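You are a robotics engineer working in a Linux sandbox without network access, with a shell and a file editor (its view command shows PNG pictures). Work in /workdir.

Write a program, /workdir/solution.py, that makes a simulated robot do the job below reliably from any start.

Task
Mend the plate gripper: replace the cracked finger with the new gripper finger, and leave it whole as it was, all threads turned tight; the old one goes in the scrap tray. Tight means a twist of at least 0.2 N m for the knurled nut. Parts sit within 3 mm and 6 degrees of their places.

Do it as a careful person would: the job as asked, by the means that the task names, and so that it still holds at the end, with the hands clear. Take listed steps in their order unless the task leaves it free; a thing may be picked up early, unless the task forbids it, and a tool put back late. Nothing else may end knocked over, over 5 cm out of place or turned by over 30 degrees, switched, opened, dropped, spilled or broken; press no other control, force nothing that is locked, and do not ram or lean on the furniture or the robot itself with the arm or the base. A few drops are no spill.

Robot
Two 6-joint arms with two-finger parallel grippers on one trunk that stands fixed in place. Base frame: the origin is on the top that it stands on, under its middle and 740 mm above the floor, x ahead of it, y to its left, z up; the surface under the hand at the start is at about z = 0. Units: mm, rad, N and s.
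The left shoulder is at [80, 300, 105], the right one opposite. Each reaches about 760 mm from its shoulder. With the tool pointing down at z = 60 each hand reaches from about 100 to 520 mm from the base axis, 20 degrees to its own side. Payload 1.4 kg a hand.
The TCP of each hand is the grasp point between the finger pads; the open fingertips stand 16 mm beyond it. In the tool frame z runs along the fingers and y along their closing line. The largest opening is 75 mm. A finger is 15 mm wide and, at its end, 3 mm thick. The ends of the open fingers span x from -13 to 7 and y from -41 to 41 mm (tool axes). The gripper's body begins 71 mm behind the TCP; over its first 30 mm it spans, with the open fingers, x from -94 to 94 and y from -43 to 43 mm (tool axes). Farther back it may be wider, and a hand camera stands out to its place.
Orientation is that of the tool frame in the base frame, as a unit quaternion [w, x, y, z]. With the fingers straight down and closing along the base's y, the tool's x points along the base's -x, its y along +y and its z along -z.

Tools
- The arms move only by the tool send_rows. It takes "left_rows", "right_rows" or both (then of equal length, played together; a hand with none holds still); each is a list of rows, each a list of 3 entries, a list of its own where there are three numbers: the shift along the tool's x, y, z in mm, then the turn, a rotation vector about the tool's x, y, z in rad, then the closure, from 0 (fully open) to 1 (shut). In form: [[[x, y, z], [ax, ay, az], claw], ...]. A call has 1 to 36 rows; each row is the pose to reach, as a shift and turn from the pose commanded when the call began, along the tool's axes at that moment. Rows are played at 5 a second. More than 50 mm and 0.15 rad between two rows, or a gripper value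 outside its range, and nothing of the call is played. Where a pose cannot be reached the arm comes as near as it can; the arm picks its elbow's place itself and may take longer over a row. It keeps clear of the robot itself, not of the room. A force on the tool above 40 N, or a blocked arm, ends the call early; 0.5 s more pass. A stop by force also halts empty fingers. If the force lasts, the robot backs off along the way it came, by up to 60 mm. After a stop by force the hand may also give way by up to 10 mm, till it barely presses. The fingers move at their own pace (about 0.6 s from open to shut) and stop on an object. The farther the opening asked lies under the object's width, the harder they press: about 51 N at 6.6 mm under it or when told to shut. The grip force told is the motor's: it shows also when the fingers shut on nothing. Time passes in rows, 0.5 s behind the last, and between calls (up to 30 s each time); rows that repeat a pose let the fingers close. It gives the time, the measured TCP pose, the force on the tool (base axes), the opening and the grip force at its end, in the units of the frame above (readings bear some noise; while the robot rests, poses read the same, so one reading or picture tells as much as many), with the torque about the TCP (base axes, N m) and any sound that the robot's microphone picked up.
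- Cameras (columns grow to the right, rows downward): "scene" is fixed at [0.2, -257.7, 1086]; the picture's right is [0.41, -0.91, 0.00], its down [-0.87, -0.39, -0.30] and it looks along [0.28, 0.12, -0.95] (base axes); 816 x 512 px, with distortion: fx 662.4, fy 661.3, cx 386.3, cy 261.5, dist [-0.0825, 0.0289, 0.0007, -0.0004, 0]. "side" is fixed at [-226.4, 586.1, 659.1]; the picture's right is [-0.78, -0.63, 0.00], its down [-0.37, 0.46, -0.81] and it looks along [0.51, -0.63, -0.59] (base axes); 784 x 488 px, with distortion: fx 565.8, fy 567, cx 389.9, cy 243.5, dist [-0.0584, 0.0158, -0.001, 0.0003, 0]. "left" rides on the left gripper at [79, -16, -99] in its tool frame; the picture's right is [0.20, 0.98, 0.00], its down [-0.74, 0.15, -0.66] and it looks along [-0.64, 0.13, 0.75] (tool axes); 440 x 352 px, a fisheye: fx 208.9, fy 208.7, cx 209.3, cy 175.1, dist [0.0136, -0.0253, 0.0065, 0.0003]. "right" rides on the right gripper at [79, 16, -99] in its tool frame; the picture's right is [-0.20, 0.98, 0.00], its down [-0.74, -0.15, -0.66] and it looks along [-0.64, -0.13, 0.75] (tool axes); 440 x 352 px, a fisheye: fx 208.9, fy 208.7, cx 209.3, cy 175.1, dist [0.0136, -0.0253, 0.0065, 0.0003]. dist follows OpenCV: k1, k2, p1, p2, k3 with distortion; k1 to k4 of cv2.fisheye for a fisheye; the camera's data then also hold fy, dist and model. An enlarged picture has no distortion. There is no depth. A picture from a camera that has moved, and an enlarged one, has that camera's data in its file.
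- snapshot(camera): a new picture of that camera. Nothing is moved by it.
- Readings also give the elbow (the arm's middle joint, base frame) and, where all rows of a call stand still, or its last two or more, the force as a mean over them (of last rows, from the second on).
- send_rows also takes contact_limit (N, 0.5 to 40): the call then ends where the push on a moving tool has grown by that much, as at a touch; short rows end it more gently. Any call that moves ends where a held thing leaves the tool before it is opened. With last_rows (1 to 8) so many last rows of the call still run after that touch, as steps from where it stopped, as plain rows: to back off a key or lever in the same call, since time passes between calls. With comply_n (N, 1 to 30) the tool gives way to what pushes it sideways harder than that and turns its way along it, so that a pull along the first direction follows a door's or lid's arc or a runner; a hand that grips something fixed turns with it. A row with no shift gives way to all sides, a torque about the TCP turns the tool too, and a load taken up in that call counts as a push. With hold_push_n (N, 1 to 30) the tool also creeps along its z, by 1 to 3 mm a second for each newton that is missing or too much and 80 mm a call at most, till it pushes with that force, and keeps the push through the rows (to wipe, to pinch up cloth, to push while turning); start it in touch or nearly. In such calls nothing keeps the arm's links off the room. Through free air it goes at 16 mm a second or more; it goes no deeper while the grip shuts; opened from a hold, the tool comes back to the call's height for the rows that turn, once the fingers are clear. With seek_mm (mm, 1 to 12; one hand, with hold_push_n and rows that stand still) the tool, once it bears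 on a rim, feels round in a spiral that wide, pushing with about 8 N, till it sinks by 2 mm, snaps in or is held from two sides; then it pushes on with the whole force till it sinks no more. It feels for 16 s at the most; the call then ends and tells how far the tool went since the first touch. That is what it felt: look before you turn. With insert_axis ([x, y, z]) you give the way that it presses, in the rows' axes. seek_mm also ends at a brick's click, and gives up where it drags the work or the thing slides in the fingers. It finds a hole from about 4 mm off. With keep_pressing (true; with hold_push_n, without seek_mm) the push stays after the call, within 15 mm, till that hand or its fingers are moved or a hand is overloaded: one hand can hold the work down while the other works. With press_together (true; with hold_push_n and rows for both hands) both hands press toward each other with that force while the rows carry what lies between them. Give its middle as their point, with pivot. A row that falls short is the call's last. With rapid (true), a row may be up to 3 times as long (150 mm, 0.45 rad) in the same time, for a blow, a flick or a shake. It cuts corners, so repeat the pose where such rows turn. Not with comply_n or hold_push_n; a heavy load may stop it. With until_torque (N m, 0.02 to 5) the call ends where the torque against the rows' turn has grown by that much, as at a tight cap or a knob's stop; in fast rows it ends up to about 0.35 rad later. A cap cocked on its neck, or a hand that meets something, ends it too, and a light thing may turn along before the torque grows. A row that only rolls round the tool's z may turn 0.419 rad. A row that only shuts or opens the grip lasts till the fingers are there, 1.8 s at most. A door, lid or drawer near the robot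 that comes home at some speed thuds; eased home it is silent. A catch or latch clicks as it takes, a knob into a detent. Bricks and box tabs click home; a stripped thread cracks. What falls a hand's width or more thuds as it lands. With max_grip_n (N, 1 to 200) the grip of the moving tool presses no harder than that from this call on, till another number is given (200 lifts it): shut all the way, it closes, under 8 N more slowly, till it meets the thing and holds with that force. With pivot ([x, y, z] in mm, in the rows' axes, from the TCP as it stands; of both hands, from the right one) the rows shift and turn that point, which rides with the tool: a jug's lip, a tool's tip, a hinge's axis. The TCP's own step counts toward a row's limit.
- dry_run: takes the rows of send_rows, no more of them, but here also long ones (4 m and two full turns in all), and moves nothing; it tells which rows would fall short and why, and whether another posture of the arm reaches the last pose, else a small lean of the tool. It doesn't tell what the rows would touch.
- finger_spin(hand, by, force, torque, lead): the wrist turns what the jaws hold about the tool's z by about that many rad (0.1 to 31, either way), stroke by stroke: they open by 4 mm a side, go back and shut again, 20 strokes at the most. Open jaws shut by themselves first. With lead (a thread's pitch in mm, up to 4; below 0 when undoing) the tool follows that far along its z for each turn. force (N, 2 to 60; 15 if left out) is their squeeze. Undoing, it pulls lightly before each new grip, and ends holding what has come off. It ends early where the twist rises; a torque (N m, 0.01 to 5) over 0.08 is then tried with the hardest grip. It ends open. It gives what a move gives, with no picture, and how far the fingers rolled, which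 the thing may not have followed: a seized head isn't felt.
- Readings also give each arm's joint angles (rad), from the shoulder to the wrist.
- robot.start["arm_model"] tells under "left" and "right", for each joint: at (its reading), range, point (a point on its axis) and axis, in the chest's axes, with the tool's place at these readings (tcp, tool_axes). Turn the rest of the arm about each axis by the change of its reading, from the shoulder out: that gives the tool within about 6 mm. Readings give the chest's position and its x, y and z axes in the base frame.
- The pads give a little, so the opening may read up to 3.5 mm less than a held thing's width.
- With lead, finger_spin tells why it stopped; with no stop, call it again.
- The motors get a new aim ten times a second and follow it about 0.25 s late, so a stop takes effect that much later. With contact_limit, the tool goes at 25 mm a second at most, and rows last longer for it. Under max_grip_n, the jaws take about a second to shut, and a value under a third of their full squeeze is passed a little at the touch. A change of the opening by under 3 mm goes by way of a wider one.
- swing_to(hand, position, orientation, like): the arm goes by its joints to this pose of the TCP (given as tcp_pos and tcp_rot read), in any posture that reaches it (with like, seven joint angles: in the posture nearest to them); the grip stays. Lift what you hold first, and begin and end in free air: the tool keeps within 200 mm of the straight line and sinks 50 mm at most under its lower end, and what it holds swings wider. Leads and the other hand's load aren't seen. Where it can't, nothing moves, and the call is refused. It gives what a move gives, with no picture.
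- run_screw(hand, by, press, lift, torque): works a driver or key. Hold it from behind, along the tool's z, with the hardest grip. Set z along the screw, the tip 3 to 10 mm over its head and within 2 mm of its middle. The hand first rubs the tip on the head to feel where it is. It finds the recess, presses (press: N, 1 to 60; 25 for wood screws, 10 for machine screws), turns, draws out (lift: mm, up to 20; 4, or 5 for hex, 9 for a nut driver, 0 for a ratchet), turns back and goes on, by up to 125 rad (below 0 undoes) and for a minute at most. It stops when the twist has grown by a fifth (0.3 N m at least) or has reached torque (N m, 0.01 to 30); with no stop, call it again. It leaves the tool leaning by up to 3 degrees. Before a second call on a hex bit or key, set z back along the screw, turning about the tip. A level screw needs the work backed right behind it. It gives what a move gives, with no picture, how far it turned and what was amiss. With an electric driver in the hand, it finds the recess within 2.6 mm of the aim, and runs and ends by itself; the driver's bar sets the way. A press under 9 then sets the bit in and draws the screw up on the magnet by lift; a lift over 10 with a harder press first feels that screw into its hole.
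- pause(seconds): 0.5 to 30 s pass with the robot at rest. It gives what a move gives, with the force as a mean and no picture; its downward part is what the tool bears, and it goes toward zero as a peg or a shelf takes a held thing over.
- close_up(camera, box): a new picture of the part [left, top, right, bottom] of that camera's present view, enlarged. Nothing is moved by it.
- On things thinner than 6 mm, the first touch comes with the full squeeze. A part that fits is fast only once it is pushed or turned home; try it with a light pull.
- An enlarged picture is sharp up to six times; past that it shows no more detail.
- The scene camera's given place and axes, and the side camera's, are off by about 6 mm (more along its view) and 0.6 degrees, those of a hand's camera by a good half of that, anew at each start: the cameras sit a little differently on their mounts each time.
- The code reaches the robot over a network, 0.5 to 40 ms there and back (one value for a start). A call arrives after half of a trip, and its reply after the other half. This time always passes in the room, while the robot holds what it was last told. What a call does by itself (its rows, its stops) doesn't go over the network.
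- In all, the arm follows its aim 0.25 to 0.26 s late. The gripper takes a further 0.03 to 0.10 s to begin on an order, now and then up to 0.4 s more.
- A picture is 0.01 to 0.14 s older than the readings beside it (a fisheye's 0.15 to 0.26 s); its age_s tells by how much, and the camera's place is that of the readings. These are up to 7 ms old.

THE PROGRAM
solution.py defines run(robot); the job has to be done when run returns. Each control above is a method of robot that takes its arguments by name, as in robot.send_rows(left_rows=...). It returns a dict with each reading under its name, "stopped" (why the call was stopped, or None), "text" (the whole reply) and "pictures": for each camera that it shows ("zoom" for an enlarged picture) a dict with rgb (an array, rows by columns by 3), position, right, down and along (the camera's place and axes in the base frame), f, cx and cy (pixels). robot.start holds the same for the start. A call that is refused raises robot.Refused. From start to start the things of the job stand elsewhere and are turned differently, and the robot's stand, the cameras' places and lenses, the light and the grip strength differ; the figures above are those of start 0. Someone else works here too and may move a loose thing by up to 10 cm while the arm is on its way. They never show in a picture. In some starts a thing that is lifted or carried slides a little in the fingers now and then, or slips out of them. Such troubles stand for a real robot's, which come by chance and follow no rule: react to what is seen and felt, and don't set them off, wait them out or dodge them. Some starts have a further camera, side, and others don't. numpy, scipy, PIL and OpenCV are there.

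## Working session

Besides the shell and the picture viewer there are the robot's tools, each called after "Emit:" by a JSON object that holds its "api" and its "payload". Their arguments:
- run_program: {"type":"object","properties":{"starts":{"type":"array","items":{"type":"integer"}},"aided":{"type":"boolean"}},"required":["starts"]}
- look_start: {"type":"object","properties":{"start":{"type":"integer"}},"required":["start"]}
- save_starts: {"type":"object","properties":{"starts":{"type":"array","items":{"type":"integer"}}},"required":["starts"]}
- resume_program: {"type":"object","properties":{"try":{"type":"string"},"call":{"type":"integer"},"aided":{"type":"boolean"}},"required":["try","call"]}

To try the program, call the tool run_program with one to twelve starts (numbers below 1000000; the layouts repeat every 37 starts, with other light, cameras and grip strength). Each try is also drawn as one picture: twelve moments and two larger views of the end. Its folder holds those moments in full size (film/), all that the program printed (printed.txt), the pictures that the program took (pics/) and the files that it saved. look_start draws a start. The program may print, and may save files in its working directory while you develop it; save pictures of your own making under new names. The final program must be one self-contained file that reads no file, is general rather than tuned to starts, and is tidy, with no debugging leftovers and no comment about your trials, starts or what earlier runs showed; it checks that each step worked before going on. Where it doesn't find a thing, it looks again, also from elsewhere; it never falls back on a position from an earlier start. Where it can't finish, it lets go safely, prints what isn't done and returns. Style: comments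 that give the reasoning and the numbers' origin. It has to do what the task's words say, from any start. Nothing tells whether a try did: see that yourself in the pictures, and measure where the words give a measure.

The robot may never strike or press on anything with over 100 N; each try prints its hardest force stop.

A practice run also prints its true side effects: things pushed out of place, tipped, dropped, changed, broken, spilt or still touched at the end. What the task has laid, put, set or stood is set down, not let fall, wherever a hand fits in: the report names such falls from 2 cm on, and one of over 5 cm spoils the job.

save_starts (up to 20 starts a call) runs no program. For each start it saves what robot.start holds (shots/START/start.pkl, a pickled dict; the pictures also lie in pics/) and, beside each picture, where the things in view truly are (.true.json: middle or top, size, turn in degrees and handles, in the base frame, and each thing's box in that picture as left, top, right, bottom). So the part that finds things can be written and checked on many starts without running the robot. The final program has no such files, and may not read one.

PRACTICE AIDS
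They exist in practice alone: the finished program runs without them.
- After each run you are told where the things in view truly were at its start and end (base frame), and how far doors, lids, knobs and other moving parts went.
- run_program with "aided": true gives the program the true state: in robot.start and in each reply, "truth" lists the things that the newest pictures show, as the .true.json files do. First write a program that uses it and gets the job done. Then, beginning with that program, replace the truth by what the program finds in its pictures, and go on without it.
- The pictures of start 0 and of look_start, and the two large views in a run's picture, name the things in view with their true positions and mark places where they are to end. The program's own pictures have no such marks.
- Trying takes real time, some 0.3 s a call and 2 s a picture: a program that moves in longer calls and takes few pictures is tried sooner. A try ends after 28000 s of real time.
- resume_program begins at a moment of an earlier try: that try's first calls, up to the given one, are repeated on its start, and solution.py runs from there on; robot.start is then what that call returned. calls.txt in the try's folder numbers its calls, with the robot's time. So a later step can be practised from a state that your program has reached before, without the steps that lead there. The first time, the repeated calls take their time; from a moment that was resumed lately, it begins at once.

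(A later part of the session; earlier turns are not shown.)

Emit:
{"api": "run_program", "payload": {"starts": [16], "aided": true}}

```text
start 16: the program ran to its end; ended at 104 s after 97 calls; force stops 0; side effects: none; picture: runs/026_start16/film.png
truly, at the start (base frame, mm): gripper finger middle [207.0, 58.0, 42.0], turned 90.0 degrees; finger clamp middle [257.0, 58.0, 52.0], turned -90.0 degrees; gripper finger middle [270.0, -160.0, 23.0], turned -65.0 degrees; finger clamp middle [257.0, -58.0, 52.0], turned -90.0 degrees; knurled nut middle [268.0, 58.0, 65.0], turned -90.0 degrees; knurled nut middle [268.0, -58.0, 65.0], turned -90.0 degrees; cracked finger middle [207.0, -58.0, 42.0], turned -90.0 degrees; scrap top [260.0, 194.0, 4.0], turned -89.0 degrees; leaflet middle [515.0, -337.0, 133.0], turned -98.0 degrees; scrap tray middle [260.0, 194.0, 15.0], turned -89.0 degrees; spares rest middle [271.0, -160.0, 9.0], turned -65.0 degrees
truly, at the end (base frame, mm): gripper finger middle [207.0, 58.0, 42.0], turned 90.0 degrees; finger clamp middle [257.0, 58.0, 52.0], turned -90.0 degrees; gripper finger middle [270.0, -160.0, 23.0], turned -65.0 degrees; finger clamp middle [257.0, -58.0, 52.0], turned -90.0 degrees; knurled nut middle [268.0, 58.0, 65.0], turned -90.0 degrees; knurled nut middle [268.0, -58.0, 65.0], turned -131.0 degrees; cracked finger middle [206.0, -58.0, 42.0], turned -90.0 degrees; scrap top [260.0, 194.0, 4.0], turned -89.0 degrees; spares rest middle [271.0, -160.0, 9.0], turned -65.0 degrees; scrap tray middle [260.0, 194.0, 15.0], turned -89.0 degrees; leaflet middle [515.0, -337.0, 133.0], turned -98.0 degrees
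0)]
d 0.2 turned 0.183 M 0.16 lag -0.031 25.2 [('amp', -90.0), ('nut', -80.0), ('ger', -90.0)]
d 0.3 turned 0.284 M 0.11 lag -0.029 25.2 [('amp', -90.0), ('nut', -74.0), ('ger', -90.0)]
d 0.5 turned 0.486 M 0.09 lag -0.028 25.2 [('amp', -90.0), ('nut', -63.0), ('ger', -90.0)]
d 0.8 turned 0.789 M 0.12 lag -0.024 25.2 [('amp', -90.0), ('nut', -45.0), ('ger', -90.0)]
d 0.6 turned 0.608 M -0.14 lag 0.022 25.2 [('amp', -90.0), ('nut', -55.0), ('ger', -90.0)]
d 0.4 turned 0.408 M -0.09 lag 0.021 25.2 [('amp', -90.0), ('nut', -66.0), ('ger', -90.0)]
d 0.3 turned 0.312 M -0.11 lag 0.024 25.2 [('amp', -90.0), ('nut', -72.0), ('ger', -90.0)]
d 0.2 turned 0.211 M -0.18 lag 0.023 25.2 [('amp', -90.0), ('nut', -78.0), ('ger', -90.0)]
d 0.15 turned 0.162 M -0.15 lag 0.024 25.2 [('amp', -90.0), ('nut', -81.0), ('ger', -90.0)]
d 0.1 turned 0.115 M -0.19 lag 0.026 25.2 [('amp', -90.0), ('nut', -83.0), ('ger', -90.0)]
d 0.05 turned 0.064 M -0.19 lag 0.026 25.2 [('amp', -90.0), ('nut', -86.0), ('ger', -90.0)]
d 0 turned 0.019 M -0.20 lag 0.029 25.2 [('amp', -90.0), ('nut', -89.0), ('ger', -90.0)]
d -0.03 turned -0.008 M -0.17 lag 0.032 25.2 [('amp', -90.0), ('nut', -90.0), ('ger', -90.0)]
d -0.06 turned -0.045 M -0.22 lag 0.026 25.2 [('amp', -90.0), ('nut', -92.0), ('ger', -90.0)]
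d -0.09 turned -0.070 M -0.23 lag 0.030 25.2 [('amp', -90.0), ('nut', -93.0), ('ger', -90.0)]
d -0.12 turned -0.101 M -0.24 lag 0.029 25.2 [('amp', -90.0), ('nut', -95.0), ('ger', -90.0)]
d -0.15 turned -0.130 M -0.26 lag 0.030 25.2 [('amp', -90.0), ('nut', -97.0), ('ger', -90.0)]
d -0.2 turned -0.175 M -0.26 lag 0.035 25.2 [('amp', -90.0), ('nut', -99.0), ('ger', -90.0)]
d -0.25 turned -0.223 M -0.31 lag 0.037 25.2 [('amp', -90.0), ('nut', -102.0), ('ger', -90.0)]
d -0.3 turned -0.271 M -0.34 lag 0.039 25.2 [('amp', -90.0), ('nut', -105.0), ('ger', -90.0)]
d -0.35 turned -0.316 M -0.37 lag 0.043 25.2 [('amp', -90.0), ('nut', -107.0), ('ger', -90.0)]
d -0.4 turned -0.365 M -0.36 lag 0.043 25.2 [('amp', -90.0), ('nut', -110.0), ('ger', -90.0)]
d -0.5 turned -0.455 M -0.45 lag 0.052 25.2 [('amp', -90.0), ('nut', -115.0), ('ger', -90.0)]
d -0.6 turned -0.550 M -0.49 lag 0.057 25.2 [('amp', -90.0), ('nut', -120.0), ('ger', -90.0)]
d -0.8 turned -0.732 M -0.72 lag 0.072 25.2 [('amp', -90.0), ('nut', -130.0), ('ger', -90.0)]
   fit010 [97] locate  0.78/670 d [-0.9 -1.1  1.3] [-0.6 -0.1  0.1]
   fit011 [97] measure knurled nut 0.55/51 d [-0.1  0.1  0.3] [-0.4 -0.1 -0.2]
57.33449746227947
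calls 97 cpu 25
```

```bash
cd /workdir && wc -l src/*.py && cat w/build.sh
```

```text
   95 src/a_geom.py
  255 src/b_vision.py
  142 src/c_models.py
  222 src/d_arm.py
  240 src/e_eyes.py
  154 src/f_plan.py
  224 src/g_job.py
 1332 total
#!/bin/bash
# usage: w/build.sh extra.py...  -> solution.py = src/*.py + extras
cd /workdir; cat src/[a-z]_*.py "$@" > solution.py; python3 -c "import ast;ast.parse(open('solution.py').read())"
```

```bash
cd /workdir && cat src/g_job.py
```

```text
# ---------------------------------------------------------------- the job

PITCH = 1.0  # of the thread: the nut rose 6.2 mm in as many turns


class Job(Planner):
    """Takes parts off, carries them and puts them on, looking before and after each step."""

    def expect(self, arm, thing):
        if not self.look(arm, thing):
            raise Lost(thing)

    def close_on(self, arm, part):
        arm.grip(0)
        if abs(arm.opening - part.width) > 3.5:
            arm.grip(part.opening)
            raise Lost(part)

    def take(self, arm, part, grip):
        """Notes that the shut jaws hold a part; they have drawn it to their middle."""
        part.T, part.holder = inv(arm.tool()) @ part.T, arm
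        part.T[1, 3] -= apply(part.T, grip[:3, 3])[1]
        part.held, arm.load, arm.held_width = part.T, part, arm.opening

    def let_go(self, arm):
        part = arm.load
        part.T, part.holder, arm.load = part.where(), None, None
        arm.relax()
        arm.grip(part.opening)

    def pick(self, arm, part, grip):
        self.use(arm)
        arm.grip(part.opening)
        self.travel(arm, raised(part.T @ grip, HOVER))
        for _ in range(3):
            self.expect(arm, part)
            above = raised(part.T @ grip, HOVER - 8)
            aside = norm(gap(arm.tool(), above)[:2])
            arm.go(above)
            if aside < 4:  # else the picture was taken too far aside to trust
                break
        goal, lift = part.T @ grip, self.lift_off(part.T)
        arm.go(goal, 40)
        arm.settle(goal, 1.0)
        self.close_on(arm, part)
        self.take(arm, part, grip)
        arm.go(raised(goal, lift + 3), 30)
        self.look(arm, part)

    def lay(self, arm, part, goal):
        """Sets the held part down on a level surface."""
        self.travel(arm, raised(goal @ inv(part.T), 22))
        self.look(arm, part)
        tool = goal @ inv(part.T)
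        tips = apply(tool, arm.hull(arm.opening))[:, 2].min()
        # Aimed 3 mm too low, which is about 3 N on this soft arm, so that it surely touches.
        arm.go(raised(tool, max(goal[2, 3] - tips, 0) - 3), 30, hold=2)
        self.let_go(arm)
        part.T = goal
        arm.go(raised(tool, HOVER))
        self.expect(arm, part)

    def lower(self, arm, part, seat, height, below):
        """Presses the held part down to a height above its seat; tells whether it got under below.
        The gears' play leaves the hand up to 2 mm off, and a pin's chamfer catches 1.8 mm. So a part
        that stands on a pin is rubbed round on it in a small circle, about where the picture puts the hole."""
        for radius in (0, 2.5, 2.5, 3.5, 3.5):
            ring = [radius * np.array([np.cos(a), np.sin(a), 0]) for a in np.arange(11) * np.pi / 5]
            goal = raised(seat @ inv(part.T), height)
            if radius:
                arm.follow(arm.through([pose(aside) @ goal for aside in [ring[0] * 0] * 2 + ring + [ring[0] * 0]]))
            else:
                arm.go(goal, 20)
            self.look(arm, part)
            off = twist(inv(seat) @ part.where())
            print('    lower', height, radius, off[:3], np.degrees(off[3:]), tr(part.name[-5:])[-1:])
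            if off[2] < below:
                return True
        return False

    def insert(self, arm, part, seat):
        """Lowers the held part over the stud, by the sight of both in one picture."""
        top = STUD_TOP - part.seat
        self.travel(arm, raised(seat @ inv(part.T), top + 14))
        for attempt in range(3):
            for height in (top + 5, top + 3):
                self.look(arm, part)
                off = twist(inv(seat) @ part.where())
                print('    hover', off[:3], np.degrees(off[3:]), tr(part.name[-5:])[-1:])
                arm.go(raised(seat @ inv(part.T), height), 20)
            # Aimed 7 mm too low, the soft arm presses with about 7 N.
            if self.lower(arm, part, seat, top - 7, top - 3.2) and (part is self.nut or self.lower(arm, part, seat, -5, 2)):
                return
            arm.go(raised(arm.tool(), top + 10 - part.where()[2, 3] + part.seat), 30)
        raise Trouble("the %s doesn't go on the stud" % part.name)

    # -- the nut

    def at_nut(self, height, yaw):
        """The tool's pose on the nut, when that is so high above its seat."""
        return self.seat(self.nut) @ downward((0, 0, NUT_GRIP + height), yaw)

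    def stroke(self, arm):
        """The widest range of yaws through which an arm can turn the nut."""
        middle = arm.bearing(self.unit.T[:3, 3]) - heading(self.unit.T)
        runs = [[]]
        for yaw in middle + np.arange(-2, 2, 0.1):
            if all(self.clear(arm, self.at_nut(height, yaw), self.nut.opening, self.nut) for height in (0, 12)):
                runs[-1].append(yaw)
            else:
                runs.append([])
        run = max(runs, key=len) or [0]
        return run[0], run[-1]

    def swing(self, arm, start, end, height, rise=0.0, pace=0.125, **options):
        """Turns the hand about the stud, by pace a row. The TCP lies off the wrist's axis, so all joints take part."""
        steps = np.linspace(0, 1, int(abs(end - start) / pace) + 2)[1:]
        poses = [self.at_nut(height + rise * s, start + (end - start) * s) for s in steps]
        return arm.follow(arm.through(poses), rapid=pace > ROW[1], **options)

    def nut_arm(self):
        strokes = [(arm,) + self.stroke(arm) for arm, _ in self.options(self.nut)[:2]]
        arm, low, high = max(strokes, key=lambda s: round(s[2] - s[1]))
        if high - low < 1:
            raise Trouble("no hand can turn the nut")
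        return arm, low, high

    def undo_nut(self):
        """Turns the nut off its thread, and ends holding it above the stud."""
        nut = self.nut
        arm, low, high = self.nut_arm()
        self.use(arm)
        arm.grip(nut.opening)
        for yaw in (high, low):  # the arm's errors differ at the two ends of a stroke
            self.travel(arm, self.at_nut(HOVER - 5, yaw))
            self.look(arm)
        self.look(arm, nut)
        height, rise = nut.T[2, 3] - NUT_SEAT, PITCH * (high - low) / (2 * np.pi)
        arm.go(self.at_nut(height, low), 40)
        for count in range(int(10 / rise)):
            nut.T = raised(self.seat(nut), height)
            if count % 4 == 0:
                self.look(arm)
            self.close_on(arm, nut)
            before = arm.height()
            grip = downward((0, 0, before - NUT_SEAT - height), low)
            # Aimed 4 mm high, the hand pulls lightly: on its thread the nut rises by under 1.5 mm, off it by 4.
            self.swing(arm, low, high, height + 4, rise)
            print('    undo', count, 'rise %.1f' % (arm.height() - before), arm.torque, arm.opening)
            if arm.height() - before > 3:
                arm.go(self.at_nut(height + 9, high), 40)
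                if arm.height() - before > 6:
                    nut.T = arm.tool() @ inv(grip)
                    self.take(arm, nut, grip)
                    arm.go(self.at_nut(STUD_TOP + 8 - NUT_SEAT, high), 30)
                    return self.look(arm, nut)
            height += rise
            arm.relax()
            arm.grip(nut.opening)
            self.swing(arm, high, low, height, pace=0.3)
        raise Trouble("the nut doesn't come off")

    def do_up_nut(self, arm):
        nut = self.nut
        low, high = self.stroke(arm)
        height, rise = 6.2, PITCH * (high - low) / (2 * np.pi)
        self.let_go(arm)
        for count in range(20):
            nut.T = raised(self.seat(nut), height)
            self.swing(arm, wrapped(heading(inv(self.unit.T) @ arm.tool()) - np.pi - (low + high) / 2) + (low + high) / 2, high, height, pace=0.3)
            if count % 4 == 0:
                self.look(arm)
                arm.go(self.at_nut(height, high), 40)
            self.close_on(arm, nut)
            stopped = self.swing(arm, high, low, height - 4, -rise, until_torque=0.3)
            self.picture(arm.side)
            print('    do up', count, stopped, 'z %.1f' % (arm.height() - NUT_SEAT - NUT_GRIP), 'M %.2f' % arm.torque, arm.opening, (arm.aim - arm.q)[5], tr('nut')[-1:])
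            if stopped:
                return
            height = max(height - rise, 0)
            arm.relax()
            arm.grip(nut.opening)

    # -- whole moves

    def bring(self, part, goals, float_by):
        """Gets a part into a hand that can take it to one of the goals; gives the arm and that goal."""
        while True:
            arm, grip, goal, final = self.plan(part, goals, float_by)
            print('  plan', part.name, arm.side, 'final' if final else 'relay', goal[:3, 3], np.degrees(heading(goal)).round(), 'grip', twist(grip))
            if not part.holder:
                self.pick(arm, part, grip)
            if final:
                return arm, goal
            self.lay(arm, part, goal)

    def set_aside(self, part):
        yaws = heading(part.where()) + np.array([0, 0.5, -0.5, 1, -1, 1.5, -1.5, 2, -2])
        places = list(islice(self.free_places(part, part.centre(), yaws), 200))
        arm, goal = self.bring(part, places, FLOAT)
        self.lay(arm, part, goal)

    def scrap(self):
        centred = flat(-self.old.shape.middle[0], 0, TRAY_FLOOR)
        places = [flat(0, 0, 0, yaw + aside) @ centred for aside in (0, 0.25, -0.25) for yaw in (0, np.pi)]
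        arm, goal = self.bring(self.old, [self.tray.T @ place for place in places], FLOAT)
        place = inv(self.tray.T) @ goal
        self.travel(arm, raised(goal @ inv(self.old.T), 50))
        self.expect(arm, self.tray)
        self.lay(arm, self.old, self.tray.T @ place)

    def put_on(self, part):
        yaws = np.arange(12) * np.pi / 6 if part is self.nut else [0]
        arm, seat = self.bring(part, [self.seat(part) @ flat(0, 0, 0, yaw) for yaw in yaws], 0)
        self.insert(arm, part, seat)
        if part is self.nut:
            return arm
        self.let_go(arm)
        part.T = seat
        arm.go(raised(arm.tool(), HOVER))
        self.expect(arm, part)
        print('  seated', self.seated(part), twist(inv(self.seat(part)) @ part.T))
```

```bash
cd /workdir && cat src/a_geom.py src/b_vision.py
```

```text
from itertools import islice

import cv2
import numpy as np
from scipy.optimize import least_squares
from scipy.spatial import ConvexHull
from scipy.spatial.transform import Rotation

inv = np.linalg.inv
norm = np.linalg.norm


class Trouble(Exception):
    """A step that could not be done; the text says which."""


class Lost(Exception):
    """A thing, the argument, is not where it was thought to be."""


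# ---------------------------------------------------------------- geometry
# A pose is a 4 x 4 matrix; lengths are in mm and angles in rad.

def turn(vector):
    return Rotation.from_rotvec(vector).as_matrix()


def pose(position=(0, 0, 0), rotation=np.eye(3)):
    T = np.eye(4)
    T[:3, :3], T[:3, 3] = rotation, position
    return T


def flat(x, y, z, yaw=0.0):
    """The pose of a thing that lies level."""
    return pose((x, y, z), turn([0, 0, yaw]))


def nudge(step):
    """The pose of a shift and a rotation vector, given as six numbers."""
    return pose(step[:3], turn(step[3:]))


def twist(T):
    """The inverse of nudge."""
    return np.r_[T[:3, 3], Rotation.from_matrix(T[:3, :3]).as_rotvec()]


def gap(A, B):
    """Shift and turn from pose A to pose B, in base axes."""
    return twist(pose(B[:3, 3] - A[:3, 3], B[:3, :3] @ A[:3, :3].T))


def moved(T, step):
    """The inverse of gap."""
    return pose(T[:3, 3] + step[:3], turn(step[3:]) @ T[:3, :3])


def adjoint(T):
    """Turns a small motion in a pose's own axes into one in the outer axes, about their origin."""
    A = np.kron(np.eye(2), T[:3, :3])
    A[:3, 3:] = np.cross(T[:3, 3], T[:3, :3].T).T
    return A


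def raised(T, height):
    return pose((0, 0, height)) @ T


def apply(T, points):
    return np.asarray(points, float) @ T[:3, :3].T + T[:3, 3]


def unit(v):
    return v / (norm(v, axis=-1, keepdims=True) + 1e-12)


def wrapped(angle):
    return (angle + np.pi) % (2 * np.pi) - np.pi


def heading(T):
    return np.arctan2(T[1, 0], T[0, 0])


def tilt(T):
    """The angle between a pose's z axis and the vertical."""
    return np.arccos(min(1.0, abs(T[2, 2])))


def downward(position, yaw=0.0, pitch=0.0):
    """A tool that points down, with its camera looking towards yaw. With pitch the
    fingertips lean that way too, about the line along which the jaws close."""
    return pose(position, turn([0, 0, yaw]) @ turn([0, np.pi - pitch, 0]))


# ---------------------------------------------------------------- edge fitting

class View:
    """A picture, scaled down to a focal length of f at most, with its lens and the pose that
    the robot gives for its camera."""

    def __init__(self, picture, f=np.inf):
        self.f = min(f, picture["f"])
        scale = self.f / picture["f"]
        self.rgb = cv2.resize(picture["rgb"], None, fx=scale, fy=scale, interpolation=cv2.INTER_AREA)
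        cx, cy = (np.array([picture["cx"], picture["cy"]]) + 0.5) * scale - 0.5
        self.K = np.array([[self.f, 0, cx], [0, picture.get("fy", picture["f"]) * scale, cy], [0, 0, 1]])
        self.model = picture.get("model")
        self.dist = np.array(picture.get("dist", np.zeros(5)), float)
        axes = np.array([picture["right"], picture["down"], picture["along"]]).T
        self.pose = pose(picture["position"], Rotation.from_matrix(axes).as_matrix())
        self.slopes = {}

    def pixels(self, P):
        """Where points given in camera axes appear."""
        if self.model == "fisheye":
            r = np.hypot(P[..., 0], P[..., 1]) + 1e-9
            angle = np.arctan2(r, P[..., 2])
            bent = angle * np.polyval(np.r_[self.dist[::-1], 1], angle ** 2)
            x, y = P[..., 0] * bent / r, P[..., 1] * bent / r
        else:
            depth = np.maximum(P[..., 2], 1e-3)
            x, y = P[..., 0] / depth, P[..., 1] / depth
            k1, k2, p1, p2, k3 = self.dist
            r2 = x * x + y * y
            gain = np.polyval([k3, k2, k1, 1], r2)
            x, y = (x * gain + 2 * p1 * x * y + p2 * (r2 + 2 * x * x),
                    y * gain + 2 * p2 * x * y + p1 * (r2 + 2 * y * y))
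        return np.stack([x, y], -1) * np.diag(self.K)[:2] + self.K[:2, 2]

    def rays(self, uv):
        undo = cv2.fisheye.undistortPoints if self.model == "fisheye" else cv2.undistortPoints
        xy = undo(np.asarray(uv, float).reshape(-1, 1, 2), self.K, self.dist).reshape(-1, 2)
        return unit(np.c_[xy, np.ones(len(xy))])

    def shows(self, uv, margin=3):
        h, w = self.rgb.shape[:2]
        off = np.abs(uv - [(w - 1) / 2, (h - 1) / 2])
        ok = (off < [w / 2 - margin, h / 2 - margin]).all(-1)
        if self.model == "fisheye":  # its picture is a disc as wide as the frame
            ok &= norm(off, axis=-1) < w / 2 - 4 - margin
        return ok

    def slope(self, blur):
        """Colour gradients relative to the local brightness, so that shade matters little.
        A step of s in log colour gives a peak of about s."""
        if blur not in self.slopes:
            rgb = self.rgb.astype(np.float32)
            level = cv2.GaussianBlur(rgb, (0, 0), 2.5 * blur) + DARK_LEVEL
            soft = cv2.GaussianBlur(rgb, (0, 0), blur)
            self.slopes[blur] = [cv2.Sobel(soft, cv2.CV_32F, *way) * (2.5 * blur / 8) / level
                                 for way in ((1, 0), (0, 1))]
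        return self.slopes[blur]


class Shape:
    """A rigid thing made of convex solids (corner points, colours), with points along its edges."""

    def __init__(self, solids, spacing=3.0):
        self.planes, self.balls, points, ways = [], [], [], []
        self.colours = np.array([colours for _, colours in solids], float)
        self.corners = np.vstack([corners for corners, _ in solids])
        for corners, _ in solids:
            hull = ConvexHull(corners)
            faces = hull.equations
            self.planes.append(faces[np.unique(faces.round(4) + 0.0, axis=0, return_index=True)[1]])
            self.balls.append(((corners.max(0) + corners.min(0)) / 2, norm(np.ptp(corners, axis=0)) / 2))
            for face, neighbours in enumerate(hull.neighbors):
                for k, other in enumerate(neighbours):
                    a, b = corners[np.delete(hull.simplices[face], k)]
                    if other > face and faces[face, :3] @ faces[other, :3] < 0.9999 and norm(b - a) > 0.3:
                        n = max(1, round(norm(b - a) / spacing))
                        points += [a + (b - a) * (i + 0.5) / n for i in range(n)]
                        ways += [unit(b - a)] * n
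        self.points, self.ways = np.array(points), np.array(ways)
        self.middle = (self.corners.max(0) + self.corners.min(0)) / 2

    def room(self, points, far):
        """How near the nearest of some points comes, up to far; a little too near at corners."""
        for planes, (centre, radius) in zip(self.planes, self.balls):
            near = points[((points - centre) ** 2).sum(1) < max(radius + far, 0) ** 2]
            if len(near):
                far = min(far, (near @ planes[:, :3].T + planes[:, 3]).max(1).min())
        return far


def cast(things, rays, up):
    """Depth and colour that rays from the camera meet among (shape, pose in camera) pairs."""
    depth = np.full(len(rays), np.inf)
    colour = np.tile(np.array(TABLE, float), (len(rays), 1))
    for shape, T in things:
        origin, ways, top = inv(T)[:3, 3], rays @ T[:3, :3], up @ T[:3, :3]
        for planes, (centre, radius), colours in zip(shape.planes, shape.balls, shape.colours):
            along = ways @ (centre - origin)
            near = np.flatnonzero(((centre - origin) @ (centre - origin) - along ** 2 < radius ** 2)
                                  & (along - radius < depth))
            if not len(near):
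                continue
            facing = ways[near] @ planes[:, :3].T
            facing[np.abs(facing) < 1e-9] = 1e-9
            reach = -(planes[:, :3] @ origin + planes[:, 3]) / facing
            entries = np.where(facing < 0, reach, -np.inf)
            entry, leave = entries.max(1), np.where(facing > 0, reach, np.inf).min(1)
            hit = (0 < entry) & (entry < np.minimum(leave, depth[near]))
            depth[near[hit]] = entry[hit]
            sideways = planes[entries[hit].argmax(1), :3] @ top < 0.6
            colour[near[hit]] = colours[sideways.astype(int)]
    return depth, colour


class Outline:
    """The edge points of a shape that a view should show, with the colour step across each."""

    def __init__(self, view, shape, T, others, up):
        self.view = view
        P = apply(T, shape.points)
        seen = np.flatnonzero(view.shows(view.pixels(P)) & (P[:, 2] > 10))
        P, ways = P[seen], shape.ways[seen] @ T[:3, :3].T
        distance, rays = norm(P, axis=1), unit(P)
        across = np.cross(rays, ways)
        end_on = norm(across, axis=1) < 0.25
        across = unit(across)

        def sides(which, angle):
            offset = angle * across[which]
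            depth, colour = cast([(shape, T)] + others,
                                 unit(np.vstack([rays[which] - offset, rays[which] + offset])), up)
            return depth.reshape(2, -1), np.log(colour + DARK_LEVEL).reshape(2, -1, 3)

        depth, colour = sides(slice(None), 0.05 / distance[:, None])
        step = colour[1] - colour[0]
        keep = np.flatnonzero((np.abs(depth.min(0) - distance) < 1) & (norm(step, axis=1) > 0.25) & ~end_on)
        # A face under 1.5 px wide blurs into the next one and would shift the edge.
        keep = keep[np.abs(sides(keep, 1.5 / view.f)[1] - colour[:, keep]).sum((0, 2)) < 0.4]
        self.points = shape.points[seen[keep]]
        self.step, self.size = unit(step[keep]), norm(step[keep], axis=1)
        uv = view.pixels(P[keep])
        normals = unit(view.pixels(P[keep] + 0.1 * ways[keep]) - uv)[:, ::-1] * [-1, 1]
        side = ((view.pixels(P[keep] + 0.1 * across[keep]) - uv) * normals).sum(1)
        self.normals = normals * np.sign(side)[:, None]

    def strength(self, uv, blur, which=slice(None)):
        """How well the picture shows each point's step at its row of pixels uv."""
        uv, normals = uv.astype(np.float32), self.normals[which]
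        gx, gy = [np.einsum("nmc,nc->nm", cv2.remap(g, uv[..., 0], uv[..., 1], cv2.INTER_LINEAR),
                            self.step[which]) for g in self.view.slope(blur)]
        nx, ny = normals[:, :1], normals[:, 1:]
        return gx * nx + gy * ny - 0.5 * np.abs(gy * nx - gx * ny)

    def some(self, most):
        return np.linspace(0, len(self.points) - 1, min(len(self.points), most)).astype(int)

    def score(self, uv, blur, which):
        """The mean strength for each column of uv, capped so that no single edge decides."""
        return np.clip(self.strength(uv, blur, which), -0.15, 0.4).mean(0)

    def match(self, T, reach, blur):
        """Looks for each step within reach pixels across its edge; keeps places and weights."""
        uv = self.view.pixels(apply(T, self.points))
        offsets = np.arange(-reach - 1, reach + 1.01, 0.5)
        s = self.strength(uv[:, None] + offsets[None, :, None] * self.normals[:, None], blur)
        mid = s[:, 1:-1]
        peak = (mid >= s[:, :-2]) & (mid > s[:, 2:]) & (mid > 0.06)
        worth = peak * np.minimum(mid / self.size[:, None], 0.6) * np.exp(-0.5 * (offsets[1:-1] / reach) ** 2)
        best, row = worth.argmax(1) + 1, np.arange(len(s))
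        a, b, c = s[row, best - 1], s[row, best], s[row, best + 1]
        offset = offsets[best] + 0.5 * np.clip(0.5 * (a - c) / np.minimum(a - 2 * b + c, -1e-6), -1, 1)
        self.found = uv + offset[:, None] * self.normals
        self.weight = (worth.max(1) > 0) * np.clip(b / 0.25, 0, 1)

    def misfit(self, T):
        return ((self.view.pixels(apply(T, self.points)) - self.found) * self.normals).sum(1)


def lattice(reach, step):
    steps = np.arange(-(reach // step), reach // step + 1) * step
    return np.stack(np.meshgrid(steps, steps), -1).reshape(-1, 2)


def slide(outline, T, angle, rolls=(0,), scales=(1,)):
    """For a camera that is turned by up to that angle: the pose whose outline fits best."""
    view = outline.view
    blur = 2.0 if angle * view.f < 45 else 3.0
    which, shifts = outline.some(300), lattice(angle * view.f, blur)
    centre = apply(T, outline.points).mean(0)
    best = -np.inf
    for roll in rolls:
        for scale in scales:
            trial = pose(centre * scale, turn(unit(centre) * roll)) @ pose(-centre) @ T
            score = outline.score(view.pixels(apply(trial, outline.points[which]))[:, None] + shifts, blur, which)
            if score.max() > best:
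                best, chosen, shift = score.max(), trial, shifts[score.argmax()]
    a, b = view.rays([view.pixels(centre), view.pixels(centre) + shift])
    return pose(rotation=turn(np.cross(a, b))) @ chosen


def sweep(outline, T, level, reach, blur=3.0):
    """For a thing that lies up to reach mm aside on a level (two axes): the best score and pose."""
    which = outline.some(120)
    shifts = lattice(reach, blur * norm(T[:3, 3]) / outline.view.f) @ level
    score = outline.score(outline.view.pixels(apply(T, outline.points[which])[:, None] + shifts), blur, which)
    return score.max(), pose(shifts[score.argmax()]) @ T


class Fit:
    """The pose of a shape in a camera, fitted to the edges in one or more of its views.

    T is the first guess and prior the pose that is expected, within spread (three shifts and
    three turns, in the axes of frame). others are the things around it and up is the vertical.
    All are in camera axes. share tells how much of the outline was found, info how firmly the
    edges fix the pose.
    """

    def __init__(self, views, shape, T, prior, spread, frame, others, up):
        self.share, self.count, self.info = 0.0, 0, np.zeros((6, 6))
        scaled = adjoint(inv(frame) @ prior) / np.array(spread)[:, None]
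        firmness = scaled.T @ scaled
        for reach in (8, 8, 5, 3, 2):
            self.outlines = [o for o in (Outline(v, shape, T, others, up) for v in views) if len(o.points) > 5]
            if not self.outlines:
                break
            for outline in self.outlines:
                outline.match(T, reach, max(0.8, reach / 4))
            scale = max(0.35, reach / 4)
            found = np.concatenate([o.weight for o in self.outlines])
            for _ in range(4):
                r = self.misfit(T)
                J = np.stack([(self.misfit(T @ nudge(1e-4 * e)) - r) / 1e-4 for e in np.eye(6)], 1)
                # Far matches count little, and neighbours on one edge share about two thirds of their error.
                weight = 0.3 * found / (1 + (r / scale) ** 2) ** 2 / scale ** 2
                self.info = J.T @ (J * weight[:, None])
                pull = J.T @ (weight * r) + firmness @ twist(inv(prior) @ T)
                T = T @ nudge(-np.linalg.solve(self.info + firmness, pull))
            self.good = (found > 0) & (np.abs(self.misfit(T)) < 1)
            self.share, self.count = self.good.mean(), self.good.sum()
        self.T = T

    def misfit(self, T):
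        return np.concatenate([o.misfit(T) for o in self.outlines])



def best_fit(view, shape, guesses, frame, reach, spread, others, up, prior=None):
    """Tries each guess up to reach mm aside along the x and y of frame, and fits the best few."""
    outlines = [(Outline(view, shape, T, others, up), T) for T in guesses]
    trials = [sweep(outline, T, frame[:3, :2].T, reach) for outline, T in outlines if len(outline.points) > 15]
    starts = [T for _, T in sorted(trials, key=lambda trial: -trial[0])[:4]] + [prior] * (prior is not None)
    fits = [Fit([view], shape, T, T if prior is None else prior, spread, frame, others, up) for T in starts]
    return max(fits, key=lambda fit: fit.count * fit.share, default=None)
```

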